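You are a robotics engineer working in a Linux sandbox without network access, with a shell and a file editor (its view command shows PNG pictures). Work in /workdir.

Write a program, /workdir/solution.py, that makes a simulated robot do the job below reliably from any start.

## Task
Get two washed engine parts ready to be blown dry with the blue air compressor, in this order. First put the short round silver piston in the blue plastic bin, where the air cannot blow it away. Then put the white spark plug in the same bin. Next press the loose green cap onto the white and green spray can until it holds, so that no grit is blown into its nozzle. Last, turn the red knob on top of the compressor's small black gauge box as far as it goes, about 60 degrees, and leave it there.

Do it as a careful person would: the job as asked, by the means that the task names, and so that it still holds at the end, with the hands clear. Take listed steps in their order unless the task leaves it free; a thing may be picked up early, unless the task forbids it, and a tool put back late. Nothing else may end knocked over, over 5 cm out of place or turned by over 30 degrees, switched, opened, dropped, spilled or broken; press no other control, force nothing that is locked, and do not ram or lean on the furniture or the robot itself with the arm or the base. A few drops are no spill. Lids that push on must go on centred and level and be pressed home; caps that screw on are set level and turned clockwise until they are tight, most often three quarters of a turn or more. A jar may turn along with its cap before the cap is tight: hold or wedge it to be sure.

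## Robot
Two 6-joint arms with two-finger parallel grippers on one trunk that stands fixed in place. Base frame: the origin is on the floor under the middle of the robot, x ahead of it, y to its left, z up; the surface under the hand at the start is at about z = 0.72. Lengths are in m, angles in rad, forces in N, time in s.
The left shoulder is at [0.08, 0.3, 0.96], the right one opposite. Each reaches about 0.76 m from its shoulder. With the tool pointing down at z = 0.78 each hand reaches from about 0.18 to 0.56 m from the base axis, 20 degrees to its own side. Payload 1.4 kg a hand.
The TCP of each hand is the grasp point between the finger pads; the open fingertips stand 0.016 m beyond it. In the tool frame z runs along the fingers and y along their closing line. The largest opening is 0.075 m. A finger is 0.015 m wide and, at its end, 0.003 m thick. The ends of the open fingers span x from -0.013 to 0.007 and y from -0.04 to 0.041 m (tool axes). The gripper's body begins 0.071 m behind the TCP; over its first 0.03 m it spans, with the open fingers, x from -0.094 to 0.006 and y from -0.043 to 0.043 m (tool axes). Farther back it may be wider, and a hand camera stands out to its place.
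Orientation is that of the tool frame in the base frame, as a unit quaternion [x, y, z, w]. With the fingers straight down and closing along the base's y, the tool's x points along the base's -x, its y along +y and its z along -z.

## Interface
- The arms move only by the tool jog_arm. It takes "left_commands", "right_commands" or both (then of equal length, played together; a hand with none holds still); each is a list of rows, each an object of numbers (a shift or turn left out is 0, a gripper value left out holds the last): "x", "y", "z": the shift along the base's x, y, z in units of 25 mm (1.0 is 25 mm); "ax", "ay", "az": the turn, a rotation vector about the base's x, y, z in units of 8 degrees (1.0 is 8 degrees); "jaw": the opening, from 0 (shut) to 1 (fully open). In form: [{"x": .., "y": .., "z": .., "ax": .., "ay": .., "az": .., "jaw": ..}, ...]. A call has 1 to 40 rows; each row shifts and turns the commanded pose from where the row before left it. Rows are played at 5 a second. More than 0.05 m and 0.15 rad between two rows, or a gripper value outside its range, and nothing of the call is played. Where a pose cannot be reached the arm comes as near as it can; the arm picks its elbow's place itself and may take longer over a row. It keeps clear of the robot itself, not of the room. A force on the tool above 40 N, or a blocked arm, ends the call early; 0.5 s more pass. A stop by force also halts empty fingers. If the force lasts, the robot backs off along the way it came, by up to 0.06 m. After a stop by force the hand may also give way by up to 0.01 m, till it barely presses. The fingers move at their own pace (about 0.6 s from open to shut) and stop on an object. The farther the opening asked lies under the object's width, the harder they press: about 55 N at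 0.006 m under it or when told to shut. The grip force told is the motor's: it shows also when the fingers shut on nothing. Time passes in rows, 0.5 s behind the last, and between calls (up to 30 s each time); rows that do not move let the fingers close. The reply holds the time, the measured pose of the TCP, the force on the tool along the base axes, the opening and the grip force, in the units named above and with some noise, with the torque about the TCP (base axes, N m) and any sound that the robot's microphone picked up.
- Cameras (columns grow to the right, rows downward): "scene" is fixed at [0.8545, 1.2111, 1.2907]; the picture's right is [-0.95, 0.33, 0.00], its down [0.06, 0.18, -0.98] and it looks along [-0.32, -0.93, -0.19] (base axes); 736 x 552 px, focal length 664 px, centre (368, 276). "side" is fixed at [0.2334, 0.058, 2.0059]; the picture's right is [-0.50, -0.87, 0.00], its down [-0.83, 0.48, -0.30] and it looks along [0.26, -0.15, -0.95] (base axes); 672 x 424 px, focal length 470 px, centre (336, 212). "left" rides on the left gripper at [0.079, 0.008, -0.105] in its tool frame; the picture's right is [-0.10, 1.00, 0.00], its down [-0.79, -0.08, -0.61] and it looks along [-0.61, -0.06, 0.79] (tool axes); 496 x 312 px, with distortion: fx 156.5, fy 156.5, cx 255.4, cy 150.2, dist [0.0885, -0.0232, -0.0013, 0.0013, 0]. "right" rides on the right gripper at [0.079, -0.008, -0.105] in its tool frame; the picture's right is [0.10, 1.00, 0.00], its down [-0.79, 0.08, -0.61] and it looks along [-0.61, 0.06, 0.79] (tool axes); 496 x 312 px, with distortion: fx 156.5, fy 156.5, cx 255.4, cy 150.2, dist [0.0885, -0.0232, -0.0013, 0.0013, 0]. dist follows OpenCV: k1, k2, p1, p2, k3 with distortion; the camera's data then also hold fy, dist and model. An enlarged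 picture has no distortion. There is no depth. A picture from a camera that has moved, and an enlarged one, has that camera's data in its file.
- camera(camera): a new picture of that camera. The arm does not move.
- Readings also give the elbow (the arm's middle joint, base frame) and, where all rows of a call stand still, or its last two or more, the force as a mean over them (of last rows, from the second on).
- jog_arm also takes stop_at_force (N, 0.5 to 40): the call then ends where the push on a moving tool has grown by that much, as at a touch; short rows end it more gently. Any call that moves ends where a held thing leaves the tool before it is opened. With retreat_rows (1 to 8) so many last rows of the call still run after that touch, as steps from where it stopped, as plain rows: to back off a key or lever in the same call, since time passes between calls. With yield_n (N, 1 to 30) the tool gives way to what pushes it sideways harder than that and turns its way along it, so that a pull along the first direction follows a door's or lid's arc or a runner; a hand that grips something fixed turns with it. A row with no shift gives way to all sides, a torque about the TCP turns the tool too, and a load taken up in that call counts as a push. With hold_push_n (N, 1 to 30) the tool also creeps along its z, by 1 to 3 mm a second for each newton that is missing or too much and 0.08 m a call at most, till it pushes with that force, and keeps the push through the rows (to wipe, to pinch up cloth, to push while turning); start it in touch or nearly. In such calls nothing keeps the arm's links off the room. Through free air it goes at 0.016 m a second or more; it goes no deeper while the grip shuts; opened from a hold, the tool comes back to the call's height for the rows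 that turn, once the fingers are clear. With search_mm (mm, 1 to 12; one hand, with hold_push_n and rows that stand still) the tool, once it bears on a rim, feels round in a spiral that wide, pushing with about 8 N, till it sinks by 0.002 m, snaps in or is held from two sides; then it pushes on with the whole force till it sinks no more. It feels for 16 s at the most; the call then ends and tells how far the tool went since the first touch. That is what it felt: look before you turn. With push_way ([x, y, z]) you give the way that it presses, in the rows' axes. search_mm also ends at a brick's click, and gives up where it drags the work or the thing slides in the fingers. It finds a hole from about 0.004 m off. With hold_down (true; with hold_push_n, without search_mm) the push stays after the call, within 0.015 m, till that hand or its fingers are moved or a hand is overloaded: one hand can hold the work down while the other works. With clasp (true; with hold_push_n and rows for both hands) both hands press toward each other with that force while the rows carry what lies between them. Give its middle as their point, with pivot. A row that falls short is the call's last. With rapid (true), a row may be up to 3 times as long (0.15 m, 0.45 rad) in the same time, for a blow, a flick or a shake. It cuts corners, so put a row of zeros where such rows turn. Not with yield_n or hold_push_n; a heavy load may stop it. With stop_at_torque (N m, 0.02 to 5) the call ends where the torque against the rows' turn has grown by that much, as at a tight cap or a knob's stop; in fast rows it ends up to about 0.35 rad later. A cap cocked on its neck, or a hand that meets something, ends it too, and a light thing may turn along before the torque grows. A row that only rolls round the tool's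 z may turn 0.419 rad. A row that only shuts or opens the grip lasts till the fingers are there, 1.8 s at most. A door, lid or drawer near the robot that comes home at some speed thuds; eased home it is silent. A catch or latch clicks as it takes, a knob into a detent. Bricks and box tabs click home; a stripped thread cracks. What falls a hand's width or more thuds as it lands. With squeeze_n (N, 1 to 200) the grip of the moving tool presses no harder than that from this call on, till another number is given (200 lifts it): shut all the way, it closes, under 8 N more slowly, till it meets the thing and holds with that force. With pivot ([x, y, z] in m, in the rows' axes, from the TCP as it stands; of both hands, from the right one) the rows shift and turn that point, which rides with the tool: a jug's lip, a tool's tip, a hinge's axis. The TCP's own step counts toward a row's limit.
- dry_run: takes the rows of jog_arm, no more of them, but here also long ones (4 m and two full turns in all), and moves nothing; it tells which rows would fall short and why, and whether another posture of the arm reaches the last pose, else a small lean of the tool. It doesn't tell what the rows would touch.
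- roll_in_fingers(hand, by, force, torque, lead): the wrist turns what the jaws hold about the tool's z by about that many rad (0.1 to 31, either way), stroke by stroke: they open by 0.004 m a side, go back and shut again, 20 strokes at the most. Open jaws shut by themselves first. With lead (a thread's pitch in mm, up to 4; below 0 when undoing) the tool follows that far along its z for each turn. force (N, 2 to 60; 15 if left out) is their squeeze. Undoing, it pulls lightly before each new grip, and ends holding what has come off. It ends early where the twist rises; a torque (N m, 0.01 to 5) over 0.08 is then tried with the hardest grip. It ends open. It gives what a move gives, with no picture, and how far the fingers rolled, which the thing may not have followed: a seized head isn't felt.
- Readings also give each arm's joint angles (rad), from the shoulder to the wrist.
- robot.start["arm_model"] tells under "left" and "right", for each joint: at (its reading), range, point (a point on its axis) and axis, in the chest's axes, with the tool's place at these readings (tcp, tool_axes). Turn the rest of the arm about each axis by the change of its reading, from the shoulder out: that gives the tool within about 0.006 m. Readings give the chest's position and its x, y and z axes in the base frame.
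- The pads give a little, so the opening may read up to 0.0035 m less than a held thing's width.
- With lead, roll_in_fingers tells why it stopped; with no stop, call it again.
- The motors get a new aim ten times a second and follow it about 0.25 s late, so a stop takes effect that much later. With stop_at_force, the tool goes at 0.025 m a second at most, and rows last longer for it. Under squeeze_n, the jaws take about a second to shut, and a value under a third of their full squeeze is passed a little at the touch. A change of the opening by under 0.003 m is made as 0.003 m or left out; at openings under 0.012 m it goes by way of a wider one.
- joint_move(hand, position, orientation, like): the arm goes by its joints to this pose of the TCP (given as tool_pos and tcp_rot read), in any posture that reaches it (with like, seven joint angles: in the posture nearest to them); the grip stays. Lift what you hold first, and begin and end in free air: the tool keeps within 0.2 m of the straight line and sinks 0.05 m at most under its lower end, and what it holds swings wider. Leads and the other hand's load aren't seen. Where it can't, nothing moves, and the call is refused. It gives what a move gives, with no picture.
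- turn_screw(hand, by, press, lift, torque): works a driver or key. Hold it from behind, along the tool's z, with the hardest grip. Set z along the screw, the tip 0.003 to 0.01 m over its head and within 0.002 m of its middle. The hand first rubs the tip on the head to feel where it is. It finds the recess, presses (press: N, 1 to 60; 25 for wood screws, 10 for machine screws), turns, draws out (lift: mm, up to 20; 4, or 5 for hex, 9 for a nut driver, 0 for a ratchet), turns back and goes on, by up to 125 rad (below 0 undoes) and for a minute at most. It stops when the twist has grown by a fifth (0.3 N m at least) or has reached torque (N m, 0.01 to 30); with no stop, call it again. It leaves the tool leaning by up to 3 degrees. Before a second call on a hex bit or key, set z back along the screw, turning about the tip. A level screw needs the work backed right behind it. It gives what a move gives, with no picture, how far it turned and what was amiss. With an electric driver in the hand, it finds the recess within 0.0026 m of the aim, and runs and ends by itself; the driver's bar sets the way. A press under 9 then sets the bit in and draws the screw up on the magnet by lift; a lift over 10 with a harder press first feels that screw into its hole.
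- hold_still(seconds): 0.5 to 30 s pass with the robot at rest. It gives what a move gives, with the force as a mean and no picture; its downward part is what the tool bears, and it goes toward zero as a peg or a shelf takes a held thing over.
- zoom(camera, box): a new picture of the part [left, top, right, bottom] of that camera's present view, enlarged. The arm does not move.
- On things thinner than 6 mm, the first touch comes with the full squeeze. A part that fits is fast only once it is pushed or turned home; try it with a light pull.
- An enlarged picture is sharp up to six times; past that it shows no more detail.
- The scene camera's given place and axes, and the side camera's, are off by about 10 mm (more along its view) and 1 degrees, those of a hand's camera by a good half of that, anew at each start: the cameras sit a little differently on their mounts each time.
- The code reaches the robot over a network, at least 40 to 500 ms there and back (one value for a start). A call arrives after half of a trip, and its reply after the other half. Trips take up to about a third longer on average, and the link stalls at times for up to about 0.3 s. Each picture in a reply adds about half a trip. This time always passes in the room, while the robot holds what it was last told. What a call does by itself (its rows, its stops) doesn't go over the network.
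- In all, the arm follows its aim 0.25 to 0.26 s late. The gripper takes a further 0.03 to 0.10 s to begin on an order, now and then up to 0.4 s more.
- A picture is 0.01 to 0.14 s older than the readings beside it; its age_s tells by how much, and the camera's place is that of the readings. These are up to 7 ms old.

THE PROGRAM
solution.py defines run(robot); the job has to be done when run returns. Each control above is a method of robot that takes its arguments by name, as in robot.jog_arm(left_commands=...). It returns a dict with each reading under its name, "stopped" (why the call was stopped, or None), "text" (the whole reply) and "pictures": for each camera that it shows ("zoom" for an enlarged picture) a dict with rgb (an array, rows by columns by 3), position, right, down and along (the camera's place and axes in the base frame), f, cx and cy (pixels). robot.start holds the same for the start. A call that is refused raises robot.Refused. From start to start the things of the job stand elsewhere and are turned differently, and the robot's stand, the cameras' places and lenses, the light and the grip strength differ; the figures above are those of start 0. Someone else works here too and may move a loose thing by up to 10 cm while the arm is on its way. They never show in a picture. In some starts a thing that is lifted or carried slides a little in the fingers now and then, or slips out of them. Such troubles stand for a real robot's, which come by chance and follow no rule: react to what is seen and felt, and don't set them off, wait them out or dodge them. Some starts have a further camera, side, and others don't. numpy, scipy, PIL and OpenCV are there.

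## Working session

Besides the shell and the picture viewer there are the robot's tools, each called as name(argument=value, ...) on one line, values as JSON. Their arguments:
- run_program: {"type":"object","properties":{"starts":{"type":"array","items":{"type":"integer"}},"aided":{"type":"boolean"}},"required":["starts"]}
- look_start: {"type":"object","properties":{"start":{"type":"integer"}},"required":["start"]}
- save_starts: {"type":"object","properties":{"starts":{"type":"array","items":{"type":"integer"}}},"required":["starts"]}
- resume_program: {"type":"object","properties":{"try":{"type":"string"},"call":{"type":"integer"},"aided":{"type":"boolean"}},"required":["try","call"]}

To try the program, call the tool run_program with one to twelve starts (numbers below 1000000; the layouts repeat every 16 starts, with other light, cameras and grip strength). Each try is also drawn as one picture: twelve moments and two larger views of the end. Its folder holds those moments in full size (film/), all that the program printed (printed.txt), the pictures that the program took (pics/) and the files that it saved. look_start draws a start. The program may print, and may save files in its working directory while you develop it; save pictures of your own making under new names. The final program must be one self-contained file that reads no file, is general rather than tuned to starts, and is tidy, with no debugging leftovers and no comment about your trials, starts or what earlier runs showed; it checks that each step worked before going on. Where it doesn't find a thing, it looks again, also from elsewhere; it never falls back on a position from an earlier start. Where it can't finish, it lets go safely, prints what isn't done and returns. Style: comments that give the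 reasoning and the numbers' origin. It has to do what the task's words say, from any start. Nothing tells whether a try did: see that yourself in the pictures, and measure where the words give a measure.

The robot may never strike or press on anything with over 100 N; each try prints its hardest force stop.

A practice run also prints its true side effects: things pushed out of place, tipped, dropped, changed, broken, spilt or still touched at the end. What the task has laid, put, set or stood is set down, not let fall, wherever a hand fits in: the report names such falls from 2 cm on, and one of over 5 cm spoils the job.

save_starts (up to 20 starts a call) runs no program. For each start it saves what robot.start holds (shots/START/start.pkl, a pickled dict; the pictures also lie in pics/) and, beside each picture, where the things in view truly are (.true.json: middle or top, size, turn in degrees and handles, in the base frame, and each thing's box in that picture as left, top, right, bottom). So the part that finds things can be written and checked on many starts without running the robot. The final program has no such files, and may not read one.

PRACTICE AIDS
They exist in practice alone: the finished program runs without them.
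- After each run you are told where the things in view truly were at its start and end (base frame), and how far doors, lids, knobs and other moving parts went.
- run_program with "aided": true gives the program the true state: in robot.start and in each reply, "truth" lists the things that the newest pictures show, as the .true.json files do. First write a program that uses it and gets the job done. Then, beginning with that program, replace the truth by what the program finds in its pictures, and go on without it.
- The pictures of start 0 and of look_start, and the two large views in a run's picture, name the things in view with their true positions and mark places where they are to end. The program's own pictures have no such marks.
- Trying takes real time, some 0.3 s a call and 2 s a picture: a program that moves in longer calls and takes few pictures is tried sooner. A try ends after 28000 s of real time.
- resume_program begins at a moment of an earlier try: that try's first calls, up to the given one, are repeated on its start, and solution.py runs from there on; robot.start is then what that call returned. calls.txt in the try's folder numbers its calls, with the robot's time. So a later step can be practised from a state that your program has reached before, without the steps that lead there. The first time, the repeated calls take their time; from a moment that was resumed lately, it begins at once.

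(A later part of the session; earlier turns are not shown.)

```bash
cd /workdir && cat src/d_arm.py src/f_transfer.py
```

```text
# ---------------------------------------------------------------- driving an arm

OPEN = 0.075
# By friction each joint stays this far behind its command (rad), as measured in small steps.
PLAY = np.array([0.005, 0.015, 0.005, 0.006, 0.007, 0.007])
STIFFNESS = np.array([80, 80, 80, 10, 10, 10])  # N m/rad, from the readings' lag under a known push


def scatter(q):
    """0 with the elbow well bent, up to 1 near full stretch, where the hand's height scatters by 5 mm."""
    return np.clip((0.7 + FOREARM_BEND - q[2]) / 0.25, 0, 1)


def trust(q):
    """How much of its play and of its error is made up for in each joint; more would add to the scatter."""
    return 1 - 0.55 * scatter(q) * np.array([0, 1, 1, 1, 0, 0])


class Slipped(Failed):
    """The held thing has left the fingers."""


class Arm:
    def __init__(self, robot, side):
        self.robot, self.side, self.cal = robot, side, Calibration(side)
        self.other, self.sounds = None, []
        self.margin = 0.025          # how far the hand may be from where it is thought to be
        self.load = None             # spheres round a held thing, in the tool frame
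        self.upright = None          # its axis there, if that is to stay near the vertical
        self.least_width = 0.0       # the least opening that holds it
        self.take(robot.start)
        self.mount = compose(inverse(self.read), View(robot.start['pictures'][side]).pose)
        self.aim = self.q            # the command, in joint angles
        self.slack = np.zeros(6)     # where each joint stands in its play, from -1 to 1
        self.sag = np.zeros(6)       # how far each joint stays behind besides, by the weight on it
        self.opening = self.width    # the opening that was asked for

    def take(self, reply):
        side = self.side
        self.read = np.array(reply[side + '_tool_pos']), Rotation.from_quat(reply[side + '_tcp_rot']).as_matrix()
        self.q = joints_for(side, self.read)
        self.width, self.force = reply[side + '_width'], np.array(reply[side + '_force'])
        self.reply = reply
        self.sounds.append(str(reply.get('heard')))

    @property
    def pose(self):
        return self.cal.tool(self.q)

    def play(self, aims, rest=0, jaw=None, **options):
        """One call: a row to each aim, then some still rows. Tells why it stopped early, or None."""
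        position, R = forward(self.side, np.r_[[self.aim], np.reshape(aims, (-1, 6))])
        rows = []
        for shift, turn in zip(np.diff(position, axis=0), R[1:] @ np.swapaxes(R[:-1], 1, 2)):
            turn = rotvec(turn)
            parts = int(max(np.linalg.norm(shift) / 0.048, np.linalg.norm(turn) / 0.145)) + 1  # a row's limits
            step = np.r_[shift / 0.025, np.degrees(turn) / 8] / parts
            rows += [dict(zip(('x', 'y', 'z', 'ax', 'ay', 'az'), map(float, step))) for _ in range(parts)]
        rows += [{'x': 0.0} for _ in range(rest)]
        if jaw is not None:
            self.opening = jaw
            rows[0]['jaw'] = float(np.clip(jaw / OPEN, 0, 1))
        self.take(self.robot.jog_arm(**{self.side + '_commands': rows}, **options))
        stopped = self.reply['stopped']
        if stopped:
            self.aim, self.slack, self.sag = self.q, np.zeros(6), np.zeros(6)
        elif len(aims):
            self.aim = aims[-1]
        if self.load is not None and (self.width < self.least_width or 'left the tool' in (stopped or '')):
            self.load = None
            raise Slipped('it slipped out of the fingers')
        return stopped

    def run(self, path, **options):
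        """Goes along joint readings, one a row, leading each joint by its play and its sag."""
        aims, before = [], self.q
        self.sag = self.sag + trust(self.q) * (self.aim - self.q - trust(self.q) * PLAY * self.slack - self.sag)
        for q in path:
            # A joint that has next to nothing to do is not thrown right across its play.
            self.slack, before = np.clip(self.slack + (q - before) / 0.002, -1, 1), q
            aims.append(q + self.sag + trust(q) * PLAY * self.slack)
        stopped = self.play(aims, **options)
        if not stopped:  # a joint that went too far now stands within its play
            self.slack = np.clip(self.slack + (path[-1] - self.q) / PLAY, -1, 1)
        return stopped

    def settle(self, q, within):
        """Corrects by the readings till the hand is where it is wanted, but leans on nothing."""
        position, R = forward(self.side, q)
        weights, spent = np.r_[1, 1, 1, [0.1] * 3], np.zeros(3)  # a turn counts as at 0.1 m from the TCP
        within += 0.003 * scatter(q)
        for i in range(8):  # the longer it takes, the less has to do
            off = weights * np.r_[position - self.read[0], rotvec(R @ self.read[1].T)]
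            if np.linalg.norm(off) < within + 0.0004 * i or np.linalg.norm(spent) > 0.025:
                break
            # The joints with the least play do most of it.
            J = weights[:, None] * jacobian(self.side, self.q)
            step = np.linalg.solve(J.T @ J + np.diag(6 * PLAY) ** 2, J.T @ off)
            before = self.read[0]
            if self.run([self.q + step]):
                break
            spent += trust(q).min() * (J[:3] @ step - (self.read[0] - before))
        if np.linalg.norm(spent) > 0.025 and np.linalg.norm(position - self.read[0]) > within + 0.006:
            self.ease()
            raise Blocked('the %s hand has met something' % self.side)

    def ease(self):
        """Takes back what the command lies beyond the joints' play, so that the hand presses on nothing."""
        lead = np.clip(self.aim - self.q, -PLAY, PLAY)
        self.slack, self.sag = lead / PLAY, np.zeros(6)
        self.play([self.q + lead], rest=1)

    def follow(self, path, space=None, within=0.004, pace=0.03):
        """Drives along a path: slower, and with more corrections, the nearer the obstacles are."""
        path = np.clip(path, np.minimum(Q_LOW - 0.1, self.q), np.maximum(Q_HIGH + 0.1, self.q))
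        path = resampled(path, 3 * len(path) - 2)
        room = np.full(len(path), Space.AMPLE) if space is None else space.gaps(path)[..., :-1, :].min((1, 2))
        steps = travel(path)
        ahead = np.cumsum(steps[::-1])[::-1]  # the last rows are short, since soft joints overshoot
        stride = np.clip(np.minimum(0.7 * (room[1:] - 0.003), 0.6 * ahead), 0.006, pace)
        turn = np.abs(np.diff(path, axis=0)[:, [0, 3, 4, 5]]).sum(1) + np.abs(np.diff(path[:, 1] + path[:, 2]))
        marks = np.r_[0, np.cumsum(np.maximum(steps / stride, turn / 0.11) + 1e-6)]
        rows = resampled(np.c_[path, room], int(np.ceil(marks[-1])) + 1, marks)[1:]
        while len(rows):
            # The hand is set right before it goes into a tight place, and after every few rows in it.
            tight = np.r_[rows[:30, 6] < 0.018, True]
            count = min(4 * tight[0], len(rows))
            count += np.argmax(tight[count:])
            stopped = self.run(rows[:count, :6])
            if stopped:
                raise Blocked('the %s arm was stopped: %s' % (self.side, stopped))
            if count < len(rows) and rows[count, 6] < 0.018:
                self.settle(rows[count - 1, :6], 0.003)
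            rows = rows[count:]
        if within is not None:
            self.settle(path[-1], within)

    def line(self, pose):
        """Joint readings along the straight line from here to a pose."""
        (a, A), t = self.pose, np.linspace(0, 1, 8)[:, None]
        return self.cal.readings_for((a + (pose[0] - a) * t, rot(rotvec(pose[1] @ A.T) * t) @ A))

    def touch_down(self, pose, short):
        """Goes down to a pose, with the last correction so far short of it: in touch, one only builds up a push."""
        self.follow(self.line(raised(pose, short)), within=0.0015, pace=0.008)
        self.follow(self.line(pose), within=None, pace=0.008)

    def look(self, box=None):
        if box is None:
            picture = self.robot.camera(camera=self.side)['pictures'][self.side]
        else:
            picture = self.robot.zoom(camera=self.side, box=[int(b) for b in box])['pictures']['zoom']
        view = View(picture)
        view.q, view.mount, view.width = self.q, compose(inverse(self.read), view.pose), self.width
        view.load = [] if self.load is None else [self.load]
        return self.cal.place(view)

    def look_at(self, point, size):
        """A whole picture, and one enlarged to show so far round a point."""
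        self.play([], rest=1)
        whole = self.look()
        span = np.abs(whole.project(point + size * np.r_[whole.pose[1].T, -whole.pose[1].T]) - whole.project(point)).max()
        half = whole.size / 2 * np.clip(2 * span / whole.size[1], 1 / 6, 1 / 2)
        middle = np.clip(whole.project(point), half, whole.size - half)
        return [whole, self.look(np.r_[middle - half, middle + half])]


# ---------------------------------------------------------------- choosing a grasp and a set-down
# The bin's walls and the arm's short reach leave few ways to set a thing down in it, so the grasp
# is chosen together with the set-down. Costs are in units of "just worth avoiding".

def over(value, limit, scale):
    return (np.maximum(value - limit, 0) / scale) ** 2


def joint_cost(q):
    return (beyond_range(q) / 0.02) ** 2 + (beyond_range(q, 0.25) / 0.4) ** 2 + over(FOREARM_BEND + 0.6, q[..., 2], 0.35)


def cramp_cost(gaps):
    # The hand is where it is thought to be within about 3 mm, and so are the things.
    return (over(0.022, gaps, 0.013) + over(0.009, gaps, 0.0015)).sum(-1)


def single(poses):
    return poses[0][0], poses[1][0]


def openings(name):
    """The openings with which a thing is approached and let go."""
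    return {'plug': (0.034, 0.026), 'piston': (OPEN, 0.069), 'cap': (OPEN, OPEN)}[name]


def grasps(name, pose, x):
    """Tool poses on a round thing, with the fingers closing across its axis, and its pose in the hand.

    x holds the heading, the lean, and two numbers that are 0 for the surest grasp and 1 or -1
    for the most daring one."""
    heading, lean, u, v = x.T
    radius, half = ROUND[name]
    axis = pose[1][:, 2]
    standing = abs(axis[2]) > 0.7
    if abs(axis[2]) < 0.98:
        along = np.arctan2(axis[1], axis[0])
        heading = along + np.pi * np.round((heading - along) / np.pi)
    if name == 'plug':
        # u moves the grasp from the hexagon toward the terminal. v banks the hand about the plug,
        # which gains room beside it. The fingertips' lower corners go right down to the bench.
        bank = 0.26 * v
        R = attitude(heading, lean, bank)
        down = -about(2, heading) @ about(0, bank) @ Z
        depth = (radius - 0.001 - 0.011 * np.abs(np.sin(bank))) / np.cos(bank)
        corner = R @ (0.0015, 0, 0.016) + R @ X * 0.0065 * np.clip(lean / 0.2, -1, 1)[:, None]
        position = pose[0] + np.outer(0.008 - 0.028 * np.abs(u), axis) + down * depth[:, None] - corner
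    else:
        # u moves the grasp up toward the thing's top, v out toward the fingers' ends.
        R = attitude(heading, lean)
        position = pose[0] + np.outer(np.abs(u) * (half - 0.009) * standing, Z) - R @ Z * (0.009 * np.abs(v) - 0.001)[:, None]
    # A round thing's frame may be turned about its axis: here so that its y is the closing line.
    thing = np.stack([np.cross(R @ Y, axis), R @ Y, axis + 0 * position], -1)
    return (position, R), compose(inverse((position, R)), (pose[0], thing))


class Target:
    """Where a thing may be let go: in a rectangle of a frame, over a level, so far tilted and so high."""

    def __init__(self, frame, half, level, rest, pitch=0.0, roll=0.0, fall=0.0, hover=0.025, onto=None):
        self.frame, self.level, self.rest, self.hover, self.onto = frame, level, rest, hover, onto
        self.low = [-half[0], -half[1], -np.pi, -pitch, -roll, 0]
        self.high = [half[0], half[1], np.pi, pitch, roll, fall]

    def poses(self, name, held, x):
        """The thing's poses, and how far its middle sinks when it is let go."""
        # Of a lying thing's two ends, the one that lay ahead in the hand stays ahead.
        ahead = np.where(held[1][..., 0, 2] > 0, -1, 1) if abs(self.rest[2, 2]) < 0.7 else 1
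        R = about(2, x[:, 2]) @ about(0, x[:, 4]) @ about(1, x[:, 3] + ahead * np.arccos(self.rest[2, 2]))
        height = below_middle(name, R) + x[:, 5]
        position = self.frame[0] * (1, 1, 0) + np.c_[x[:, :2], self.level + height] @ self.frame[1].T
        return (position, R), height - below_middle(name, self.rest)


def into_bin(things, name, rest):
    # A plug may be let go at any slant; a piston rights itself from the 14 degrees allowed here.
    slant = (0.7, 0.9) if name == 'plug' else (0.25, 0.1)
    return Target(things['bin'], np.subtract(BIN_HALF, ROUND[name][0] + 0.008), BENCH + BIN_FLOOR, rest, *slant, 0.04)


def onto_can(things):
    # The cap passes 22 mm over the nozzle, which allows for its having slid down in the fingers.
    return Target(things['can'], (0, 0), BENCH + CAN_SEAT, UPRIGHT, hover=CAN_H + 0.022 - CAN_SEAT, onto='can')


class Transfer:
    """The ways to take a thing and let it go at a target, each given by ten numbers, and their costs."""

    def __init__(self, arm, things, name, target, held=None, avoid=()):
        self.arm, self.name, self.pose, self.target, self.held, self.avoid = arm, name, things.get(name), target, held, avoid
        others = {n: pose for n, pose in things.items() if n != name}
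        self.taking = Space(arm, others, openings(name)[0])
        others.pop(target.onto, None)
        self.setting = Space(arm, others, openings(name)[1], floor=BENCH + BIN_FLOOR)
        self.lift = 0.03 if name == 'plug' else 0.05  # the fingertips are then about 15 mm over the thing
        self.body = body_spheres(name)
        self.low, self.high = target.low + [-np.pi, -0.6, 0, -1], target.high + [np.pi, 1.0, 1, 1]

    def poses(self, x):
        grasp, held = (None, self.held) if self.held else grasps(self.name, self.pose, x[:, 6:])
        thing, fall = self.target.poses(self.name, held, x)
        return SimpleNamespace(grasp=grasp, held=held, thing=thing, fall=fall, release=compose(thing, inverse(held)))

    def stations(self, p):
        """The room and the joint readings at and over the set-down, and at and over the grasp."""
        ends = [(self.setting, p.release, self.target.hover)] + ([] if self.held else [(self.taking, p.grasp, self.lift)])
        return [(space, np.array([self.arm.cal.readings_for(raised(pose, h)) for h in (0, lift)])) for space, pose, lift in ends]

    def quick_cost(self, x):
        p = self.poses(x)
        # Falls are noted from 2 cm on and spoil the job from 5 cm on.
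        cost = p.fall / 0.004 + np.minimum(over(p.fall, 0.014, 0.002), 9) + over(p.fall, 0.028, 0.002)
        cost += (x[:, 3] ** 2 + x[:, 4] ** 2) / (0.5 if self.name == 'plug' else 0.1) ** 2
        # The calibration is best where the wrist is neither swung nor rolled far.
        stations = [q for _, q in self.stations(p)]
        cost += sum(joint_cost(q).sum(0) + (q[0, :, 4] / 0.8) ** 2 + (q[0, :, 5] / 1.6) ** 2 for q in stations)
        if self.target.onto:  # the soft wrist gives least when it stands over what it presses
            cost += ((chain(self.arm.side, stations[0][0])[1] - p.thing[0])[:, :2] ** 2).sum(1) / 0.04 ** 2
        if not self.held:
            cost += (x[:, 7] / 0.9) ** 2 + 1.5 * x[:, 8] ** 2 + (6 if self.name == 'plug' else 1.5) * x[:, 9] ** 2
            cost += sum(over(0.5, np.abs(x[:, 6] - heading), 0.25) for heading in self.avoid)
        return cost

    def cost(self, x):
        p = self.poses(x)
        load = self.setting.distances(placed_all(p.thing, self.body)) - self.body[:, 3]
        cost = self.quick_cost(x) + cramp_cost(load[:, :-1].min(-1))
        for space, q in self.stations(p):
            gaps = space.gaps(q).min(0)
            cost += cramp_cost(gaps[:, :-1].min(-1)) + over(-0.003, gaps[:, -1].min(-1), 0.001)
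            cost += over(0.013, gaps[:, -1, FINGERS:].min(-1), 0.003)
        return cost

    def choices(self, cells=None, rounds=40):
        return cheapest(self.cost, self.low, self.high, self.quick_cost, cells, rounds)

    def adapted(self, x):
        """The best set-down close to one that was chosen before the latest looks."""
        span = np.array([0.004, 0.004, 0.1, 0.05, 0.05, 0.01, 0, 0, 0, 0])
        return cheapest(self.cost, np.maximum(x - span, self.low), np.minimum(x + span, self.high), self.quick_cost, rounds=6)[0][0]

    def plan(self, x):
        p = self.poses(x[None])
        return SimpleNamespace(x=x, cost=self.cost(x[None])[0], fall=p.fall[0], release=single(p.release), thing=single(p.thing),
                               held=self.held or single(p.held), grasp=p.grasp and single(p.grasp))


def leaving_room(piston, plug):
    """The piston's way into the bin that is best together with the plug's after it."""
    (xa, costs_a), (xb, costs_b) = piston.choices((0.012, 0.012), 80), plug.choices((0.02, 0.02, 1.0), 80)
    later = plug.poses(xb)
    points = np.concatenate([placed_all(later.release, plug.setting.spheres), placed_all(later.thing, plug.body)], 1)
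    radii = np.r_[plug.setting.spheres[:, 3], plug.body[:, 3]]
    for i, x in enumerate(xa):
        gaps = from_thing('piston', at_rest('piston', piston.plan(x).thing, BENCH + BIN_FLOOR), points, 0.07) - radii
        costs_a[i] += (costs_b + cramp_cost(gaps.min(-1, keepdims=True))).min()
    return xa[costs_a.argmin()]


def at_rest(name, pose, level):
    """The pose that a round thing takes on a level, from one a little over it or aslant."""
    axis = pose[1][:, 2]
    rest = LYING if name == 'plug' or abs(axis[2]) < 0.7 else UPRIGHT if axis[2] > 0 else UPSIDE_DOWN
    return np.r_[pose[0][:2], level + below_middle(name, rest)], about(2, np.arctan2(axis[1], axis[0])) @ rest


def viewpoint(arm, things, name, point, size, earlier=(), lowest=0.92):
    """Joint readings for a clear view of a point, unlike the earlier ones in side and wrist posture."""
    space = Space(arm, things, arm.opening, arm.load)
    hiding = Space(arm, {n: pose for n, pose in things.items() if n != name}, arm.opening)
    best_way = np.array([0, -np.sin(0.4), np.cos(0.4)])  # the fingers fill the picture's lower half
    best_range = 0.3 if name == 'bin' else 0.2

    def quick(q):
        eye, R = arm.cal.camera(q, arm.mount)
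        to = point - eye
        cost = joint_cost(q) + over(np.linalg.norm(unit(to) - R @ best_way, axis=1), 0.1, 0.12)
        cost += ((np.linalg.norm(to, axis=1) - best_range) / 0.1) ** 2 + (((q - arm.q) * LEVER / 0.25) ** 2).sum(1)
        cost += over(unit(to)[:, 2], -0.75, 0.25)  # from above, an error in height matters least
        if arm.upright is not None:
            cost += over(np.linalg.norm((arm.cal.tool(q)[1] @ arm.upright)[:, :2], axis=1), 0.2, 0.2)
        for other in earlier:
            cost += over(0.6, np.linalg.norm(unit(to) - unit(point - arm.cal.camera(other, arm.mount)[0]), axis=1), 0.25)
            cost += over(0.8, np.linalg.norm((q - other)[:, 3:], axis=1), 0.4)
        return cost

    def cost(q):
        eye = arm.cal.camera(q, arm.mount)[0]
        gaps, t = space.gaps(q).min(-1), np.linspace(0.05, 0.95, 19)
        clear = hiding.distances(eye[:, None] + (point - eye)[:, None] * t[:, None])[:, :-1].min(1)
        return (quick(q) + over(0.045, gaps[:, :-1], 0.005).sum(1) + over(lowest - BENCH, gaps[:, -1], 0.01)
                + over(size * t + 0.005, clear, 0.012).sum(1))

    return cheapest(cost, Q_LOW, Q_HIGH, quick, rounds=14)[0][0]


def placed_all(poses, spheres):
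    return poses[0][:, None] + spheres[:, :3] @ np.swapaxes(poses[1], 1, 2)
```

```bash
cd /workdir && cat exp/dev.py exp/devjob.py exp/stress.py tools/lib.py tools/odd.sh tools/brief.sh tools/sub.py; ls runs 2>/dev/null | tail -20; ls
```

```text
# ================= dev wrapper
import pickle,time,traceback
np.set_printoptions(precision=3,suppress=True,linewidth=200)
NAMES={'lid':'cap','piston':'piston','chain lube can':'can','parts bin':'bin','spark plug':'plug','air compressor switch':'knob'}
TRUTH={}; LOG=[]; TAG=['']; CALLS=[0]; PL=[]; NOTE=open('notes.txt','w'); NOW=[0]
def note(*a): print('%4d %6.1f'%(CALLS[0],NOW[0]),*a,file=NOTE,flush=True)
class Spy:
    def __init__(s,robot): s.r=robot; s.Refused=robot.Refused; s.start=s.note(robot.start)
    def note(s,r):
        NOW[0]=r.get('t',NOW[0])
        for t in r.get('truth',[]):
            k=NAMES.get(t['name'])
            if k:
                if k in TRUTH and (np.linalg.norm(np.subtract(TRUTH[k]['centre'],t['centre']))>.0015 or t.get('now')!=TRUTH[k].get('now')):
                    note('   !!',k,TRUTH[k]['centre'],'->',t['centre'],t.get('yaw'),t.get('tilt'),t.get('now',''),TAG[0])
                TRUTH[k]=t
        return {k:v for k,v in r.items() if k!='truth'}
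    def __getattr__(s,n):
        def f(**k):
            r=getattr(s.r,n)(**k); CALLS[0]+=1; r=s.note(r)
            if r.get('stopped') or r.get('heard') or 'out of reach' in r['text']: note('   **',TAG[0],r['stopped'],r.get('heard'),[l[:200] for l in r['text'].split('\n') if 'reach' in l and not l.startswith('truth')][:2])
            return r
        return f
_look=Arm.look
def look(self,box=None):
    v=_look(self,box); LOG.append(dict(tag=TAG[0],view={k:x for k,x in vars(v).items() if k!='maps'},truth=dict(TRUTH),side=self.side,t=self.reply['t'],call=CALLS[0])); return v
Arm.look=look
_play=Arm.play
def play(self,aims,**k):
    a0,q0=self.aim,self.q
    try: return _play(self,aims,**k)
    finally:
        r=self.reply
        PL.append(dict(side=self.side,tag=TAG[0],call=CALLS[0],t=r['t'],a0=a0,q0=q0,aims=np.array(aims),aim=self.aim,q=self.q,k=k,F=r[self.side+'_force'],M=r[self.side+'_moment'],want=getattr(self,'want',None),w=self.width,text=r['text'].split('truth')[0])); self.want=None
Arm.play=play; _run=Arm.run
def run_(self,path,**k): self.want=path[-1]; return _run(self,path,**k)
Arm.run=run_
SETTLED=[]; _settle=Arm.settle
def settle(self,q,within):
    c=CALLS[0]; g=forward(self.side,q); a=self.read[0]-g[0]; _settle(self,q,within); e=self.read[0]-g[0]
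    SETTLED.append((c,CALLS[0]-c,within,np.linalg.norm(a),np.linalg.norm(e),np.linalg.norm(rotvec(g[1]@self.read[1].T)),q[2]))
    if np.linalg.norm(e)>1.3*within: note('   settle off',(e*1e3).round(1),'within',within,'calls',CALLS[0]-c,TAG[0])
Arm.settle=settle
def tag(s): TAG[0]=s
def dump(**k): pickle.dump(dict(log=LOG,plays=PL,settled=SETTLED,calls=CALLS[0],**k),open('log.pkl','wb'))
def _wrap(cls,name,post=None,tagged=True):
    f=getattr(cls,name)
    def g(self,*a,**k):
        old=TAG[0]; arg=a[0] if a and isinstance(a[0],str) else ''
        if tagged: tag(name+' '+arg); note('>',name,arg)
        try: r=f(self,*a,**k)
        except Failed as e: note('   XX',name,arg,type(e).__name__,e); raise
        finally: tag(old)
        if post: post(self,r,*a,**k)
        return r
    setattr(cls,name,g)
OFF=[np.zeros(3)]
def terr(name,pose):
    t=TRUTH.get('knob' if name=='compressor' else name)
    if not t: return None
    e=(middle(name,pose) if name!='compressor' else pose[0])-t['centre']-OFF[0]
    return (e*1e3).round(0)
def after_survey(j,r):
    OFF[0]=np.r_[np.median([terr(n,j.things[n])[:2] for n in LOOSE if n in TRUTH],0)/1e3,0]; note('  offset',OFF[0]*1e3,'doubt',j.left.cal.doubt[12:]*1e3,{n:terr(n,p) for n,p in j.things.items() if n!='beyond'})
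def after_update(j,r,name,views,*a):
    note('  update',name,r,'err',terr(name,j.things[name]),'fit',np.array(fit(name,j.things[name],views,.15)).round(2),'shown %.2f'%shown(name,j.things[name],views[0]),'up %.0f'%j.things[name][1][2,2],'ch',j.changes,TAG[0])
    if j.held: LOGH(j)
def LOGH(j):
    n=j.held.name; P=compose(j.left.pose,j.held.pose); note('  held',n,'err',terr(n,P),'tilt %.0f true'%np.degrees(np.arccos(P[1][2,2])),TRUTH[n].get('tilt'),'w',j.left.width)
def after_best(j,x,name,*a):
    P=j.transfer(name).plan(x); note('  plan',name,'cost %.1f fall %.0f bend %.2f'%(P.cost,P.fall*1e3,j.left.cal.readings_for(P.release)[2]-FOREARM_BEND),x.round(2))
def after_take(j,x,name):
    if j.held: j.left.look(); LOGH(j)
_lg=Job.let_go
def let_go(self,name,rise):
    if self.held and self.left.load is not None: self.left.look(); LOGH(self); note('  F',self.left.force)
    return _lg(self,name,rise)
Job.let_go=let_go
for n,p in(('survey',after_survey),('find',None),('take',after_take),('put',None),('set_down',None),('let_go',None),('press',None),('bear_down',lambda j,r,*a:note('  snapped',j.snapped())),('turn_knob',None),('put_back',None),
           ('see_knob',lambda j,r,*a:note('  angle %.1f'%np.degrees(r),TRUTH.get('knob',{}).get('now'))),('stroke',lambda j,r,*a:note('  swung %.1f'%np.degrees(r)))): _wrap(Job,n,p)
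_wrap(Job,'update',after_update,False); _wrap(Job,'best_way',after_best,False)
_level=level
def level(cal,*a):
    r=_level(cal,*a); note('  level',cal.side,r,(cal.doubt[12:]*1e3).round(1)); return r
JOB=[]; _init=Job.__init__
def init(self,robot): _init(self,robot); JOB.append(self)
Job.__init__=init; _main=run
def run(robot):
    try: _main(Spy(robot))
    finally: import resource; note('  peak MB',resource.getrusage(resource.RUSAGE_SELF).ru_maxrss>>10,'cpu %.0f'%time.process_time()); j=JOB[0]; dump(W=j.things,held=j.held and vars(j.held),off=OFF[0],arms={a.side:(vars(a.cal),a.aim,a.slack,a.margin) for a in(j.left,j.right)})


# ---- stress: drop each thing once; falsify believed places
RNG=[None]; DROP={'plug':1,'cap':1}; FAKE={'plug':1,'cap':1,'can':1,'bin':1}
_run2=Arm.run
def run2(self,path,**k):
    j=JOB[0]
    if self.side=='left' and j.held and DROP.get(j.held.name) and TAG[0].startswith('find') and len(path)>8:
        DROP[j.held.name]=0; n=int(RNG[0].integers(4,min(14,len(path)))); _run2(self,path[:n]); note('   ** forced drop',j.held.name,self.pose[0])
        self.load=None; self.play([],rest=2,jaw=min(OPEN,self.width+.012)); raise Slipped('forced')
    return _run2(self,path,**k)
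Arm.run=run2
_find2=Job.find
def find2(self,name):
    if RNG[0] is None: RNG[0]=np.random.default_rng(int(self.left.reply['t']*1000))
    if FAKE.get(name):
        FAKE[name]=0
        for _ in range(100):
            a=RNG[0].uniform(0,7); p=self.things[name][0]+RNG[0].uniform(.05,.1)*np.array([np.cos(a),np.sin(a),0])
            r={'plug':.035,'cap':.035,'can':.035,'bin':.09}[name]
            if all(from_thing(n,P,(p*(1,1,0)+(0,0,BENCH+.02))[None])[0]>r for n,P in self.things.items() if n!=name and not self.in_bin(n)): break
        note('   ** fake',name,p-self.things[name][0]); self.things[name]=(p,self.things[name][1])
    return _find2(self,name)
Job.find=find2
Job.turn_knob=lambda self:None
import sys,glob,pickle,time,json,os
sys.path.insert(0,'/workdir/tools')
for _f in sorted(glob.glob('/workdir/src/[a-y]_*.py')): exec(compile(open(_f).read(),_f,'exec'))
from mont import mont
np.set_printoptions(precision=4,suppress=True,linewidth=180)
def start_truth(s):
    th={}
    for f in glob.glob(f'/workdir/shots/{s%16}/pics/*.true.json'):
        for t in json.load(open(f))['things']: th[t['name']]=t
    return th
def read_pose(r,side): return np.array(r[side+'_tool_pos']),Rotation.from_quat(r[side+'_tcp_rot']).as_matrix()
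def bright(rgb,g=.7): return (255*(rgb/255.)**g).astype(np.uint8)
def as_view(d):
    v=View.__new__(View); v.load=[]; v.maps={}; v.__dict__.update(d); return v
def survey_data(s):
    d=pickle.load(open(glob.glob(f'/workdir/runs/{"009" if s<23 else "011"}_start{s}/log.pkl')[0],'rb'))
    return [as_view(l['raw']) for l in d['log']],[as_view(l['zoom']) for l in d['log']],d['start']
def world(s):
    T=start_truth(s); o={}
    return from_truth(T.values())
NAMES={'lid':'cap','piston':'piston','chain lube can':'can','parts bin':'bin','spark plug':'plug','air compressor switch':'knob'}
def from_truth(L):
    o={}
    for t in L:
        k=NAMES.get(t['name'])
        if k in('can','bin'): o[k]=(np.array([*t['centre'][:2],BENCH]),about(2,np.radians(t['yaw'])))
        elif k in('cap','piston'): o[k]=(np.array([*t['centre'][:2],BENCH+ROUND[k][1]]),UPRIGHT)
        elif k=='plug': o[k]=(np.array(t['centre']),LYING)
        elif k=='knob': o['knob']=o['compressor']=(np.array(t['centre']),np.eye(3))
    return o
def calibrated(s):
    R,Zm,st=survey_data(s); cal=Calibration('left'); cal.__dict__.update(pickle.load(open(f'/tmp/cal{s}.pkl','rb'))[0])
    for v in R+Zm: cal.place(v)
    return R,Zm,cal
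def overlay(v,things,s=1,g=.7):
    im=cv2.resize(bright(v.rgb,g),None,fx=s,fy=s,interpolation=cv2.INTER_CUBIC)
    for name,pose in things.items():
        name=name.split('#')[0]
        if name not in LOOKS: continue
        P,W,seen=LOOKS[name].outline(((v.pose[0]-pose[0])@pose[1])[None]); P=pose[0]+P[0]@pose[1].T; W=W[0]@pose[1].T
        for a,b in zip(v.project(P-.001*W)[seen[0]]*s,v.project(P+.001*W)[seen[0]]*s):
            if abs(a).max()<3000: cv2.line(im,np.round((a-.5)*16).astype(int),np.round((b-.5)*16).astype(int),(255,255,0),1,cv2.LINE_AA,4)
    return im
def crop_at(im,v,P,half,s=1,out=300):
    c=v.project(P)*s; h=half*v.focal[0]*s/max(((P-v.pose[0])@v.pose[1])[2],.05); k=out/2/h
    return cv2.warpAffine(im,np.array([[k,0,out/2-k*c[0]],[0,k,out/2-k*c[1]]]),(out,out),flags=cv2.INTER_CUBIC)
def yaw_of(R): return np.arctan2(R[1,0],R[0,0])
def load_log(run):
    d=pickle.load(open(f'/workdir/runs/{run}/log.pkl','rb'))
    for l in d['log']: l['v']=as_view(l['view'])
    return d
def true_things(d,l):
    o={}
    for k,t in l['truth'].items():
        c=np.array(t['centre'])+d['off']
        if k in('can','bin'): o[k]=(np.r_[c[:2],BENCH],about(2,np.radians(t['yaw'])))
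        elif k in('cap','piston'): o[k]=(c,UPRIGHT)
        elif k=='plug': o[k]=(c,about(2,np.radians(t['yaw']+90))@LYING)
    return o
def at_call(d,c):
    l=[l for l in d['log'] if c-1<=l['call']<=c]; return l[-1],[x['v'] for x in l]
#!/bin/bash
# odd.sh RUN : only what is unusual
cd /workdir/runs
for d in $1_start*; do python3 - $d <<'P'
import sys,re,numpy as np
d=sys.argv[1]; L=open(d+'/notes.txt').read().split('\n'); out=[]; n=lambda s:sum(s in l for l in L)
for l in L:
    m=re.search(r'update (\w+) (\w+) err \[(.*?)\] fit \[(\S+)',l)
    if m and (m[2]=='False' or abs(np.array(m[3].split(),float)).max()>6 or (float(m[4])<.4)): out.append(l)
    m=re.search(r'held (\w+) err \[(.*?)\]',l)
    if m and (float(m[2].split()[2])>4 or abs(np.array(m[2].split(),float)[:2]).max()>8): out.append(l)
    m=re.search(r'angle (\S+) (\S+)',l)
    if m and abs((float(m[1])+float(m[2])+90)%180-90)>4: out.append(l)
    m=re.search(r'!! (\w+) (\[.*?\]) -> (\[.*?\])',l)
    if m:
        a,b=np.array(eval(m[2])),np.array(eval(m[3]))
        if m[1] in('can','bin') and np.linalg.norm(a-b)>.003 or 'let_go' in l and a[2]-b[2]>.025: out.append(l)
    m=re.search(r'cost (\S+)',l)
    if m and float(m[1])>35: out.append(l)
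    if 'XX' in l or ('**' in l and 'snap' not in l and 'click' not in l): out.append(l)
print('==',d,'takes',n('> take piston'),n('> take plug'),n('> take cap'),'press',n('> press'),'strokes',n('> stroke'),L[-2][:60])
for l in out[:14]: print(re.sub(' +',' ',l)[:140])
P
done
#!/bin/bash
# brief.sh RUNNUMBER : one screen per start
cd /workdir/runs
for d in $1_start*; do echo "== $d"; grep -v "settle off\|offset\|> find\|> put\|> set_down\|> see_knob\|> bear\|  F \|> let_go\|> survey\|level\|> stroke" $d/notes.txt | awk '
/!!/ { if ($0 ~ /!! (bin|can)/ || ($0 ~ /let_go/)) print; next }
/update/ { if ($0 ~ /False/ || $0 ~ /take|press/) print; next }
/held/ { if (h++ < 0) print; next }
{print}' | cut -c1-${2:-125}; done
def sub(p,*pairs):
    p='/workdir/'+p; s=open(p).read()
    for a,b in pairs:
        assert s.count(a)==1,(p,s.count(a),a)
        s=s.replace(a,b)
    open(p,'w').write(s)
def between(p,a,b,new):
    p='/workdir/'+p; s=open(p).read(); assert s.count(a)==1,(a,s.count(a)); i=s.index(a); j=s.index(b,i+1) if b else len(s)
    open(p,'w').write(s[:i]+new+s[j:])
029_start35
029_start37
029_start39
029_start43
029_start46
030_start48
030_start49
030_start52
030_start54
030_start55
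030_start56
030_start57
030_start58
030_start59
031_start64
031_start70
031_start72
031_start74
031_start77
031_start78
__pycache__
exp
mk.sh
pics
runs
shots
solution.py
src
start0
tools
view
```

```bash
cd /workdir/runs && for s in 64 77; do echo == $s; grep -v "settle off" 031_start$s/notes.txt | grep -n "" | sed -n 1,60p | cut -c1-150; done
```

```text
== 64
1:   0    0.0 > survey 
2:  49   80.6   level left 176 [0.8 0.9 1.1]
3:  57  128.4   offset [-13.  -3.   0.] doubt [0.812 0.893 1.104] {'bin': array([ 0., -1.,  0.]), 'can': array([ 0., -1., -0.]), 'cap': array([-1.,  3
4:  57  128.4 > find piston
5:  61  140.8   update piston True err [2. 4. 0.] fit [0.62 0.28] shown 1.00 up 1 ch 0 find piston
6:  61  140.8 > take piston
7:  61  140.8   plan piston cost 4.4 fall 2 bend 0.50 [ 0.    0.02  0.26 -0.02 -0.08  0.   -0.06  0.6   0.37 -0.54]
8:  67  182.1   update piston True err [2. 1. 0.] fit [0.78 0.28] shown 1.00 up 1 ch 0 take piston
9:  72  191.6    !! piston [0.606, 0.283, 0.744] -> [0.601, 0.283, 0.744] -159.0 0  take piston
10:  73  191.6   held piston err [ 6.  1. 13.] tilt 0 true 0 w 0.0593
11:  73  191.6 > put piston
12:  73  191.6    ** fake bin [ 0.053 -0.055  0.   ]
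13:  73  191.6 > find bin
14:  74  196.4    !! piston [0.601, 0.283, 0.744] -> [0.591, 0.212, 0.743] -163.0 0  find bin
15:  74  196.4    ** find bin stopped in row 9 (left hand): the held thing left the tool; the commanded pose is now the measured one None []
16:  74  196.4    XX find bin Slipped it slipped out of the fingers
17:  74  196.4    XX put piston Slipped it slipped out of the fingers
18:  74  196.4 > let_go piston
19:  76  200.0 > find piston
20:  80  205.2   update bin False err [ 53. -56.   0.] fit [0.03 0.87] shown 0.93 up 1 ch 0 find piston
21:  80  205.2   update piston True err [-2. -2.  7.] fit [0.64 0.28] shown 1.00 up 0 ch 1 find piston
22:  84  212.6   update piston True err [-3. -0.  7.] fit [0.57 0.28] shown 1.00 up 0 ch 1 find piston
23:  84  212.6 > take piston
24:  84  212.6   plan piston cost 11.2 fall 4 bend 0.45 [-0.01  0.   -1.14 -0.04  0.08  0.    0.85  0.9   0.39  0.3 ]
25:  90  253.0   update piston True err [-2. -1.  7.] fit [0.32 0.28] shown 1.00 up 0 ch 1 take piston
26:  97  264.8    !! piston [0.591, 0.211, 0.744] -> [0.586, 0.213, 0.752] -163.0 1  take piston
27:  98  264.8   held piston err [-2. -1.  7.] tilt 91 true 1 w 0.0586
28:  98  264.8 > put piston
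29:  98  264.8 > find bin
30:  99  269.1    !! piston [0.586, 0.213, 0.752] -> [0.61, 0.166, 0.743] -158.0 0  find bin
31:  99  269.1    !! bin [0.579, 0.007, 0.782] -> [0.583, 0.004, 0.783] -167.0 0  find bin
32:  99  269.1    ** find bin stopped in row 9 (left hand): the held thing left the tool; the commanded pose is now the measured one None []
33:  99  269.1    XX find bin Slipped it slipped out of the fingers
34:  99  269.1    XX put piston Slipped it slipped out of the fingers
35:  99  269.1 > let_go piston
36: 101  272.6 > find piston
37: 105  278.7   update bin True err [42. 16. -1.] fit [0.5  0.87] shown 0.89 up 1 ch 2 find piston
38: 105  278.7   update piston True err [ 0. -1.  0.] fit [0.77 0.28] shown 1.00 up 1 ch 3 find piston
39: 109  284.3   update piston True err [0. 2. 0.] fit [0.75 0.28] shown 1.00 up 1 ch 3 find piston
40: 109  284.3 > take piston
41: 109  284.3   plan piston cost 5.2 fall 2 bend 0.53 [-0.    0.02 -1.08  0.06 -0.02  0.   -0.82  0.71  0.97  0.4 ]
42: 114  322.6   update bin True err [ 74. -91.  -1.] fit [0.5  0.85] shown 1.00 up 1 ch 4 take piston
43: 114  322.6   update piston True err [0. 1. 0.] fit [0.73 0.28] shown 1.00 up 1 ch 4 take piston
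44: 114  322.6 > find piston
45: 118  331.8   update bin False err [ 74. -91.  -1.] fit [0.04 0.78] shown 0.78 up 1 ch 4 find piston
46: 118  331.8   update piston True err [ 1. -1.  0.] fit [0.74 0.28] shown 1.00 up 1 ch 4 find piston
47: 118  331.8 > take piston
48: 118  331.8   plan piston cost 24.5 fall 28 bend 0.32 [-0.02  0.02 -0.87 -0.09  0.    0.03 -0.25  1.    1.   -0.54]
49: 124  372.3   update piston True err [2. 1. 0.] fit [0.43 0.28] shown 0.96 up 1 ch 4 take piston
50: 129  381.1    XX take piston Blocked the left hand has met something
51: 129  381.1 > find piston
52: 133  388.3   update bin True err [-3. -0. -1.] fit [0.66 0.82] shown 0.85 up 1 ch 5 find piston
53: 133  388.3   update piston True err [ 0. -1.  0.] fit [0.76 0.28] shown 0.94 up 1 ch 5 find piston
54: 137  393.8   update piston True err [1. 2. 0.] fit [0.72 0.28] shown 1.00 up 1 ch 5 find piston
55: 137  393.8 > take piston
56: 137  393.8   plan piston cost 5.9 fall 3 bend 0.52 [ 0.    0.03  0.23  0.03 -0.09  0.   -1.29  0.66  0.48 -0.37]
57: 141  433.7    !! piston [0.61, 0.166, 0.743] -> [0.608, 0.165, 0.744] -157.0 0  take piston
58: 142  435.3    !! piston [0.608, 0.165, 0.744] -> [0.601, 0.166, 0.745] -157.0 2  take piston
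59: 143  436.4    !! piston [0.601, 0.166, 0.745] -> [0.605, 0.166, 0.757] -157.0 1  take piston
60: 144  436.4   held piston err [2. 2. 1.] tilt 1 true 1 w 0.0591
== 77
1:   0    0.0 > survey 
2:  49   59.1   level left 509 [0.7 0.9 1.1]
3:  57  102.7   offset [-24. -11.   0.] doubt [0.659 0.912 1.053] {'bin': array([-1., -1.,  0.]), 'can': array([ 1., -1., -0.]), 'cap': array([-3.,  2
4:  57  102.7 > find piston
5:  61  112.7   update piston True err [-1.  5.  0.] fit [0.64 0.28] shown 1.00 up 1 ch 0 find piston
6:  61  112.7 > take piston
7:  61  112.7   plan piston cost 1.6 fall 0 bend 0.55 [-0.01  0.03 -0.37 -0.   -0.    0.   -0.02  0.51  0.44  0.32]
8:  63  149.9    !! piston [0.466, 0.291, 0.743] -> [0.532, 0.246, 0.743] 167.0 0  take piston
9:  67  152.5   update piston True err [-5.  8.  7.] fit [0.56 0.28] shown 0.89 up 0 ch 1 take piston
10:  67  152.5 > find piston
11:  71  160.8   update piston True err [1. 0. 0.] fit [0.63 0.28] shown 1.00 up 1 ch 2 find piston
12:  75  166.1   update piston True err [0. 0. 0.] fit [0.67 0.28] shown 1.00 up 1 ch 2 find piston
13:  75  166.1 > take piston
14:  75  166.1   plan piston cost 1.9 fall 0 bend 0.57 [-0.01  0.03 -0.36 -0.    0.    0.   -0.22  0.52  0.57  0.31]
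15:  80  198.6   update piston True err [ 1. -2.  0.] fit [0.74 0.28] shown 1.00 up 1 ch 2 take piston
16:  84  204.7    !! piston [0.532, 0.246, 0.744] -> [0.527, 0.246, 0.753] 167.0 1  take piston
17:  85  204.7   held piston err [ 1. -1.  2.] tilt 1 true 1 w 0.0592
18:  85  204.7 > put piston
19:  85  204.7    ** fake bin [ 0.03  -0.079  0.   ]
20:  85  204.7 > find bin
21:  86  209.6    !! piston [0.527, 0.246, 0.753] -> [0.562, 0.088, 0.951] 149.0 14  find bin
22:  89  210.4   update bin True err [131. -57.  -1.] fit [0.51 0.92] shown 0.67 up 1 ch 3 find bin
23:  89  210.4   held piston err [ 0. -2.  0.] tilt 14 true 14 w 0.0592
24:  90  214.2    !! piston [0.562, 0.087, 0.951] -> [0.592, 0.078, 0.954] 155.0 14  find bin
25:  93  215.0   update bin True err [131. -57.  -1.] fit [0.41 0.87] shown 0.76 up 1 ch 3 find bin
26:  93  215.0   held piston err [ 0. -2. -1.] tilt 13 true 14 w 0.0592
27:  93  215.0   plan piston cost 5728.0 fall 7 bend -0.75 [ 0.03  0.07 -0.64 -0.25  0.1   0.    0.7  -0.16  0.07  1.  ]
28:  93  215.0 > set_down 
29:  93  215.0    XX set_down  Blocked the left arm has no room where it is to go
30:  93  215.0    XX put piston Blocked the left arm has no room where it is to go
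31:  93  215.0 > put piston
32:  93  215.0 > find bin
33:  94  237.8    !! piston [0.592, 0.078, 0.954] -> [0.602, 0.066, 0.958] 160.0 14  find bin
34:  97  238.6   update bin False err [131. -57.  -1.] fit [0.41 0.78] shown 0.78 up 1 ch 3 find bin
35:  97  238.6   held piston err [ 0. -2. -1.] tilt 14 true 14 w 0.0592
36:  98  244.7    !! piston [0.602, 0.066, 0.958] -> [0.584, 0.03, 0.95] -152.0 17  find bin
37: 101  245.5   update bin False err [131. -57.  -1.] fit [0.16 0.64] shown 0.70 up 1 ch 3 find bin
38: 101  245.5   held piston err [ 1. -1. -0.] tilt 18 true 17 w 0.0592
39: 102  253.5    !! piston [0.584, 0.03, 0.95] -> [0.63, 0.133, 0.948] 128.0 13  find bin
40: 105  254.3   update bin True err [131. -57.  -1.] fit [0.35 0.76] shown 0.63 up 1 ch 3 find bin
41: 105  254.3   held piston err [ 3. -0.  1.] tilt 13 true 13 w 0.0592
42: 105  254.3   plan piston cost 5728.0 fall 7 bend -0.75 [ 0.03  0.07 -0.64 -0.25  0.1   0.    0.7  -0.16  0.07  1.  ]
43: 105  254.3 > set_down 
44: 105  254.3    XX set_down  Blocked the left arm has no room where it is to go
45: 105  254.3    XX put piston Blocked the left arm has no room where it is to go
46: 105  254.3 > put piston
47: 105  254.3 > find bin
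48: 106  278.5    !! piston [0.63, 0.133, 0.948] -> [0.624, 0.078, 0.957] 157.0 12  find bin
49: 109  279.4   update bin True err [134. -56.  -1.] fit [0.4 0.7] shown 0.72 up 1 ch 3 find bin
50: 109  279.4   held piston err [ 1. -3.  1.] tilt 12 true 12 w 0.0592
51: 109  279.4   plan piston cost 7435.9 fall 7 bend -0.90 [ 0.03  0.04 -0.59 -0.25  0.1   0.   -0.91 -0.09  0.77  0.43]
52: 109  279.4 > set_down 
53: 109  279.4    XX set_down  Blocked the left arm has no room where it is to go
54: 109  279.4    XX put piston Blocked the left arm has no room where it is to go
55: 109  279.4 > put piston
56: 109  279.4 > find bin
57: 110  302.5    !! piston [0.624, 0.078, 0.957] -> [0.611, 0.07, 0.96] 176.0 12  find bin
58: 113  303.3   update bin True err [138. -54.  -1.] fit [0.39 0.7 ] shown 0.80 up 1 ch 3 find bin
59: 113  303.3   held piston err [ 1. -2.  1.] tilt 13 true 12 w 0.0592
60: 113  303.3   plan piston cost 8547.8 fall 7 bend -0.99 [ 0.03  0.01 -0.54 -0.25  0.1   0.   -1.92  0.    0.07  1.  ]
```

```bash
cd /workdir && cat src/b_calibration.py | sed -n 1,90p; cat tools/pist1.py; cat tools/capv.py
```

```text
# ---------------------------------------------------------------- self-calibration
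# The readings are off by up to 6 degrees, mainly through a constant offset in each joint. These
# offsets and the seat of the hand's camera are found from the hand's own pictures: the two rays
# to any spot that shows in two pictures have to meet.

# What is found, with its expected spread: five joint offsets (the base yaw's would only turn
# the whole frame), the gains of the four joints' sag, and the camera's turn and shift.
SPREAD = np.r_[0.01, 0.015, 0.05, 0.05, 0.05, [0.3] * 4, [0.006] * 3, [0.0045] * 3]
SLACK = np.r_[[0.002] * 3, [0.0007] * 3]  # what is left over at a single pose, in rad and m


class Calibration:
    """Turns an arm's readings into true poses, in a frame of that arm's own."""

    def __init__(self, side):
        self.side, self.values, self.doubt = side, np.zeros(len(SPREAD)), SPREAD
        self.frame = np.zeros(3), np.eye(3)  # sets the bench level and at its known height

    def joint_errors(self, q):
        # Each joint gives way in proportion to the torque of the weight beyond it.
        pitch = q[..., 1] + q[..., 2] + q[..., 3]
        wrist = 0.12 * np.sin(pitch) * np.cos(q[..., 4])
        elbow = wrist + 0.4 * np.sin(q[..., 1] + q[..., 2] - FOREARM_BEND)
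        shoulder = elbow + 0.7 * np.sin(q[..., 1])
        torques = np.stack([shoulder, elbow, wrist, 0.06 * np.cos(pitch) * np.sin(q[..., 4])], -1)
        errors = np.zeros(q.shape) + np.r_[0, self.values[:5]]
        errors[..., 1:5] += torques * np.radians([0.45, 2.0, 4.5, 6.0]) * (1 + self.values[5:9])
        return errors

    def tool(self, q):
        return compose(self.frame, forward(self.side, q + self.joint_errors(q)))

    def to_room(self, points):
        return self.frame[0] + points @ self.frame[1].T

    def camera(self, q, mount):
        return compose(self.tool(q), (mount[0] + self.values[12:], rot(self.values[9:12]) @ mount[1]))

    def place(self, view):
        """Gives a view of this arm's camera its true pose, and marks what the hand hides in it."""
        view.pose = self.camera(view.q, view.mount)
        view.free[:] = 1
        for part in hand_parts(self.side, view.width)[:3] + view.load:
            view.hide(placed(self.tool(view.q), part), 0.0015 + 1.5 * self.doubt[12:].max())
        return view

    def readings_for(self, pose):
        true = joints_for(self.side, compose(inverse(self.frame), pose))
        return true - self.joint_errors(true - self.joint_errors(true))


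class View:
    """A picture with its lens and its camera's pose (columns: right, down, along)."""

    def __init__(self, picture):
        self.rgb = picture['rgb']
        self.size = np.array(self.rgb.shape[1::-1])
        self.focal = np.array([picture['f'], picture.get('fy', picture['f'])])
        self.centre = np.array([picture['cx'], picture['cy']])
        self.dist = np.asarray(picture.get('dist', np.zeros(5)), float)
        axes = np.array([picture['right'], picture['down'], picture['along']]).T
        self.pose = np.array(picture['position']), rot(rotvec(axes))
        self.free = np.ones(self.rgb.shape[:2], np.uint8)  # 0 where the hand hides the room
        self.maps = {}

    def project(self, P):
        """Pixels of points; those that no part of the lens sees land far outside the picture."""
        local = (P - self.pose[0]) @ self.pose[1]
        depth = np.maximum(local[..., 2], 1e-6)
        x, y = local[..., 0] / depth, local[..., 1] / depth
        k1, k2, p1, p2, k3 = self.dist
        r2 = x * x + y * y
        near = np.minimum(r2, 4.0)  # the polynomial folds back beyond the picture's corners
        gain = 1 + near * (k1 + near * (k2 + near * k3))
        bent = np.stack([x * gain + 2 * p1 * x * y + p2 * (near + 2 * x * x),
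                         y * gain + 2 * p2 * x * y + p1 * (near + 2 * y * y)], -1)
        return np.where(r2[..., None] < 9, self.centre + self.focal * bent, -1e4)

    def local_rays(self, pixels):
        flat = ((np.asarray(pixels, float) - self.centre) / self.focal).reshape(-1, 1, 2)
        flat = cv2.undistortPointsIter(flat, np.eye(3), self.dist, None, None, (3, 30, 1e-7))[:, 0]
        return unit(np.c_[flat, np.ones(len(flat))])

    def rays(self, pixels):
        return self.local_rays(pixels) @ self.pose[1].T

    def hide(self, spheres, margin):
        """Marks the part of the picture that a convex body, given as spheres, covers."""
from lib import *
from PIL import Image
ims=[]
for run,c in (('031_start64',80),('031_start64',84),('031_start77',67)):
    d=load_log(run); l,V=at_call(d,c); T=true_things(d,l); p=T['piston'][0]; print(run,c,l['truth']['piston'].get('tilt'),p)
    shade(V,{k:v for k,v in T.items() if k!='piston'}); P={}
    for nm,rest in(('up',UPRIGHT),('ly',LYING)):
        P[nm]=search('piston',V,p[:2]-.12,p[:2]+.12,BENCH+below_middle('piston',rest),rest); print('  ',nm,((P[nm][0]-p)*1e3).round(),np.round(fit('piston',P[nm],V,.5),2),np.round(fit('piston',P[nm],V,.15),2))
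    t=refined('piston',T['piston'],V,[X,Y]); print('   true',((t[0]-p)*1e3).round(),np.round(fit('piston',t,V,.5),2))
    ims+=[crop_at(overlay(V[0],{'piston':P['up']},2),V[0],p,.07,2),crop_at(overlay(V[0],{'piston':P['ly']},2),V[0],p,.07,2),cv2.resize(bright(V[1].rgb),(477,300))]
Image.fromarray(np.vstack([np.hstack(ims[i:i+3]) for i in range(0,len(ims),3)])).save('/tmp/k.png')
from lib import *
from PIL import Image
ims=[];lab=[]
for run in ('031_start64','031_start70','031_start72','031_start74','031_start78'):
    d=load_log(run); last=None; n=0
    for i,l in enumerate(d['log']):
        t=l['truth'].get('cap')
        if l['tag']=='find cap' and l['v'].focal[0]>200 and t and t['centre'][2]<.76 and (t.get('tilt') or 0)>20 and n<4:
            key=(tuple(np.round(t['centre'],2)),tuple(l['v'].pose[0].round(1)))
            if key==last: continue
            last=key; n+=1; c=np.array(t['centre'])+d['off']
            ims.append(crop_at(bright(l['v'].rgb),l['v'],c,.05,1,200)); print(run,l['call'],t['centre'],t['yaw'],t['tilt'])
ims+=[0*ims[0]]*(-len(ims)%6)
Image.fromarray(np.vstack([np.hstack(ims[i:i+6]) for i in range(0,len(ims),6)])).save('/tmp/k.png')
```

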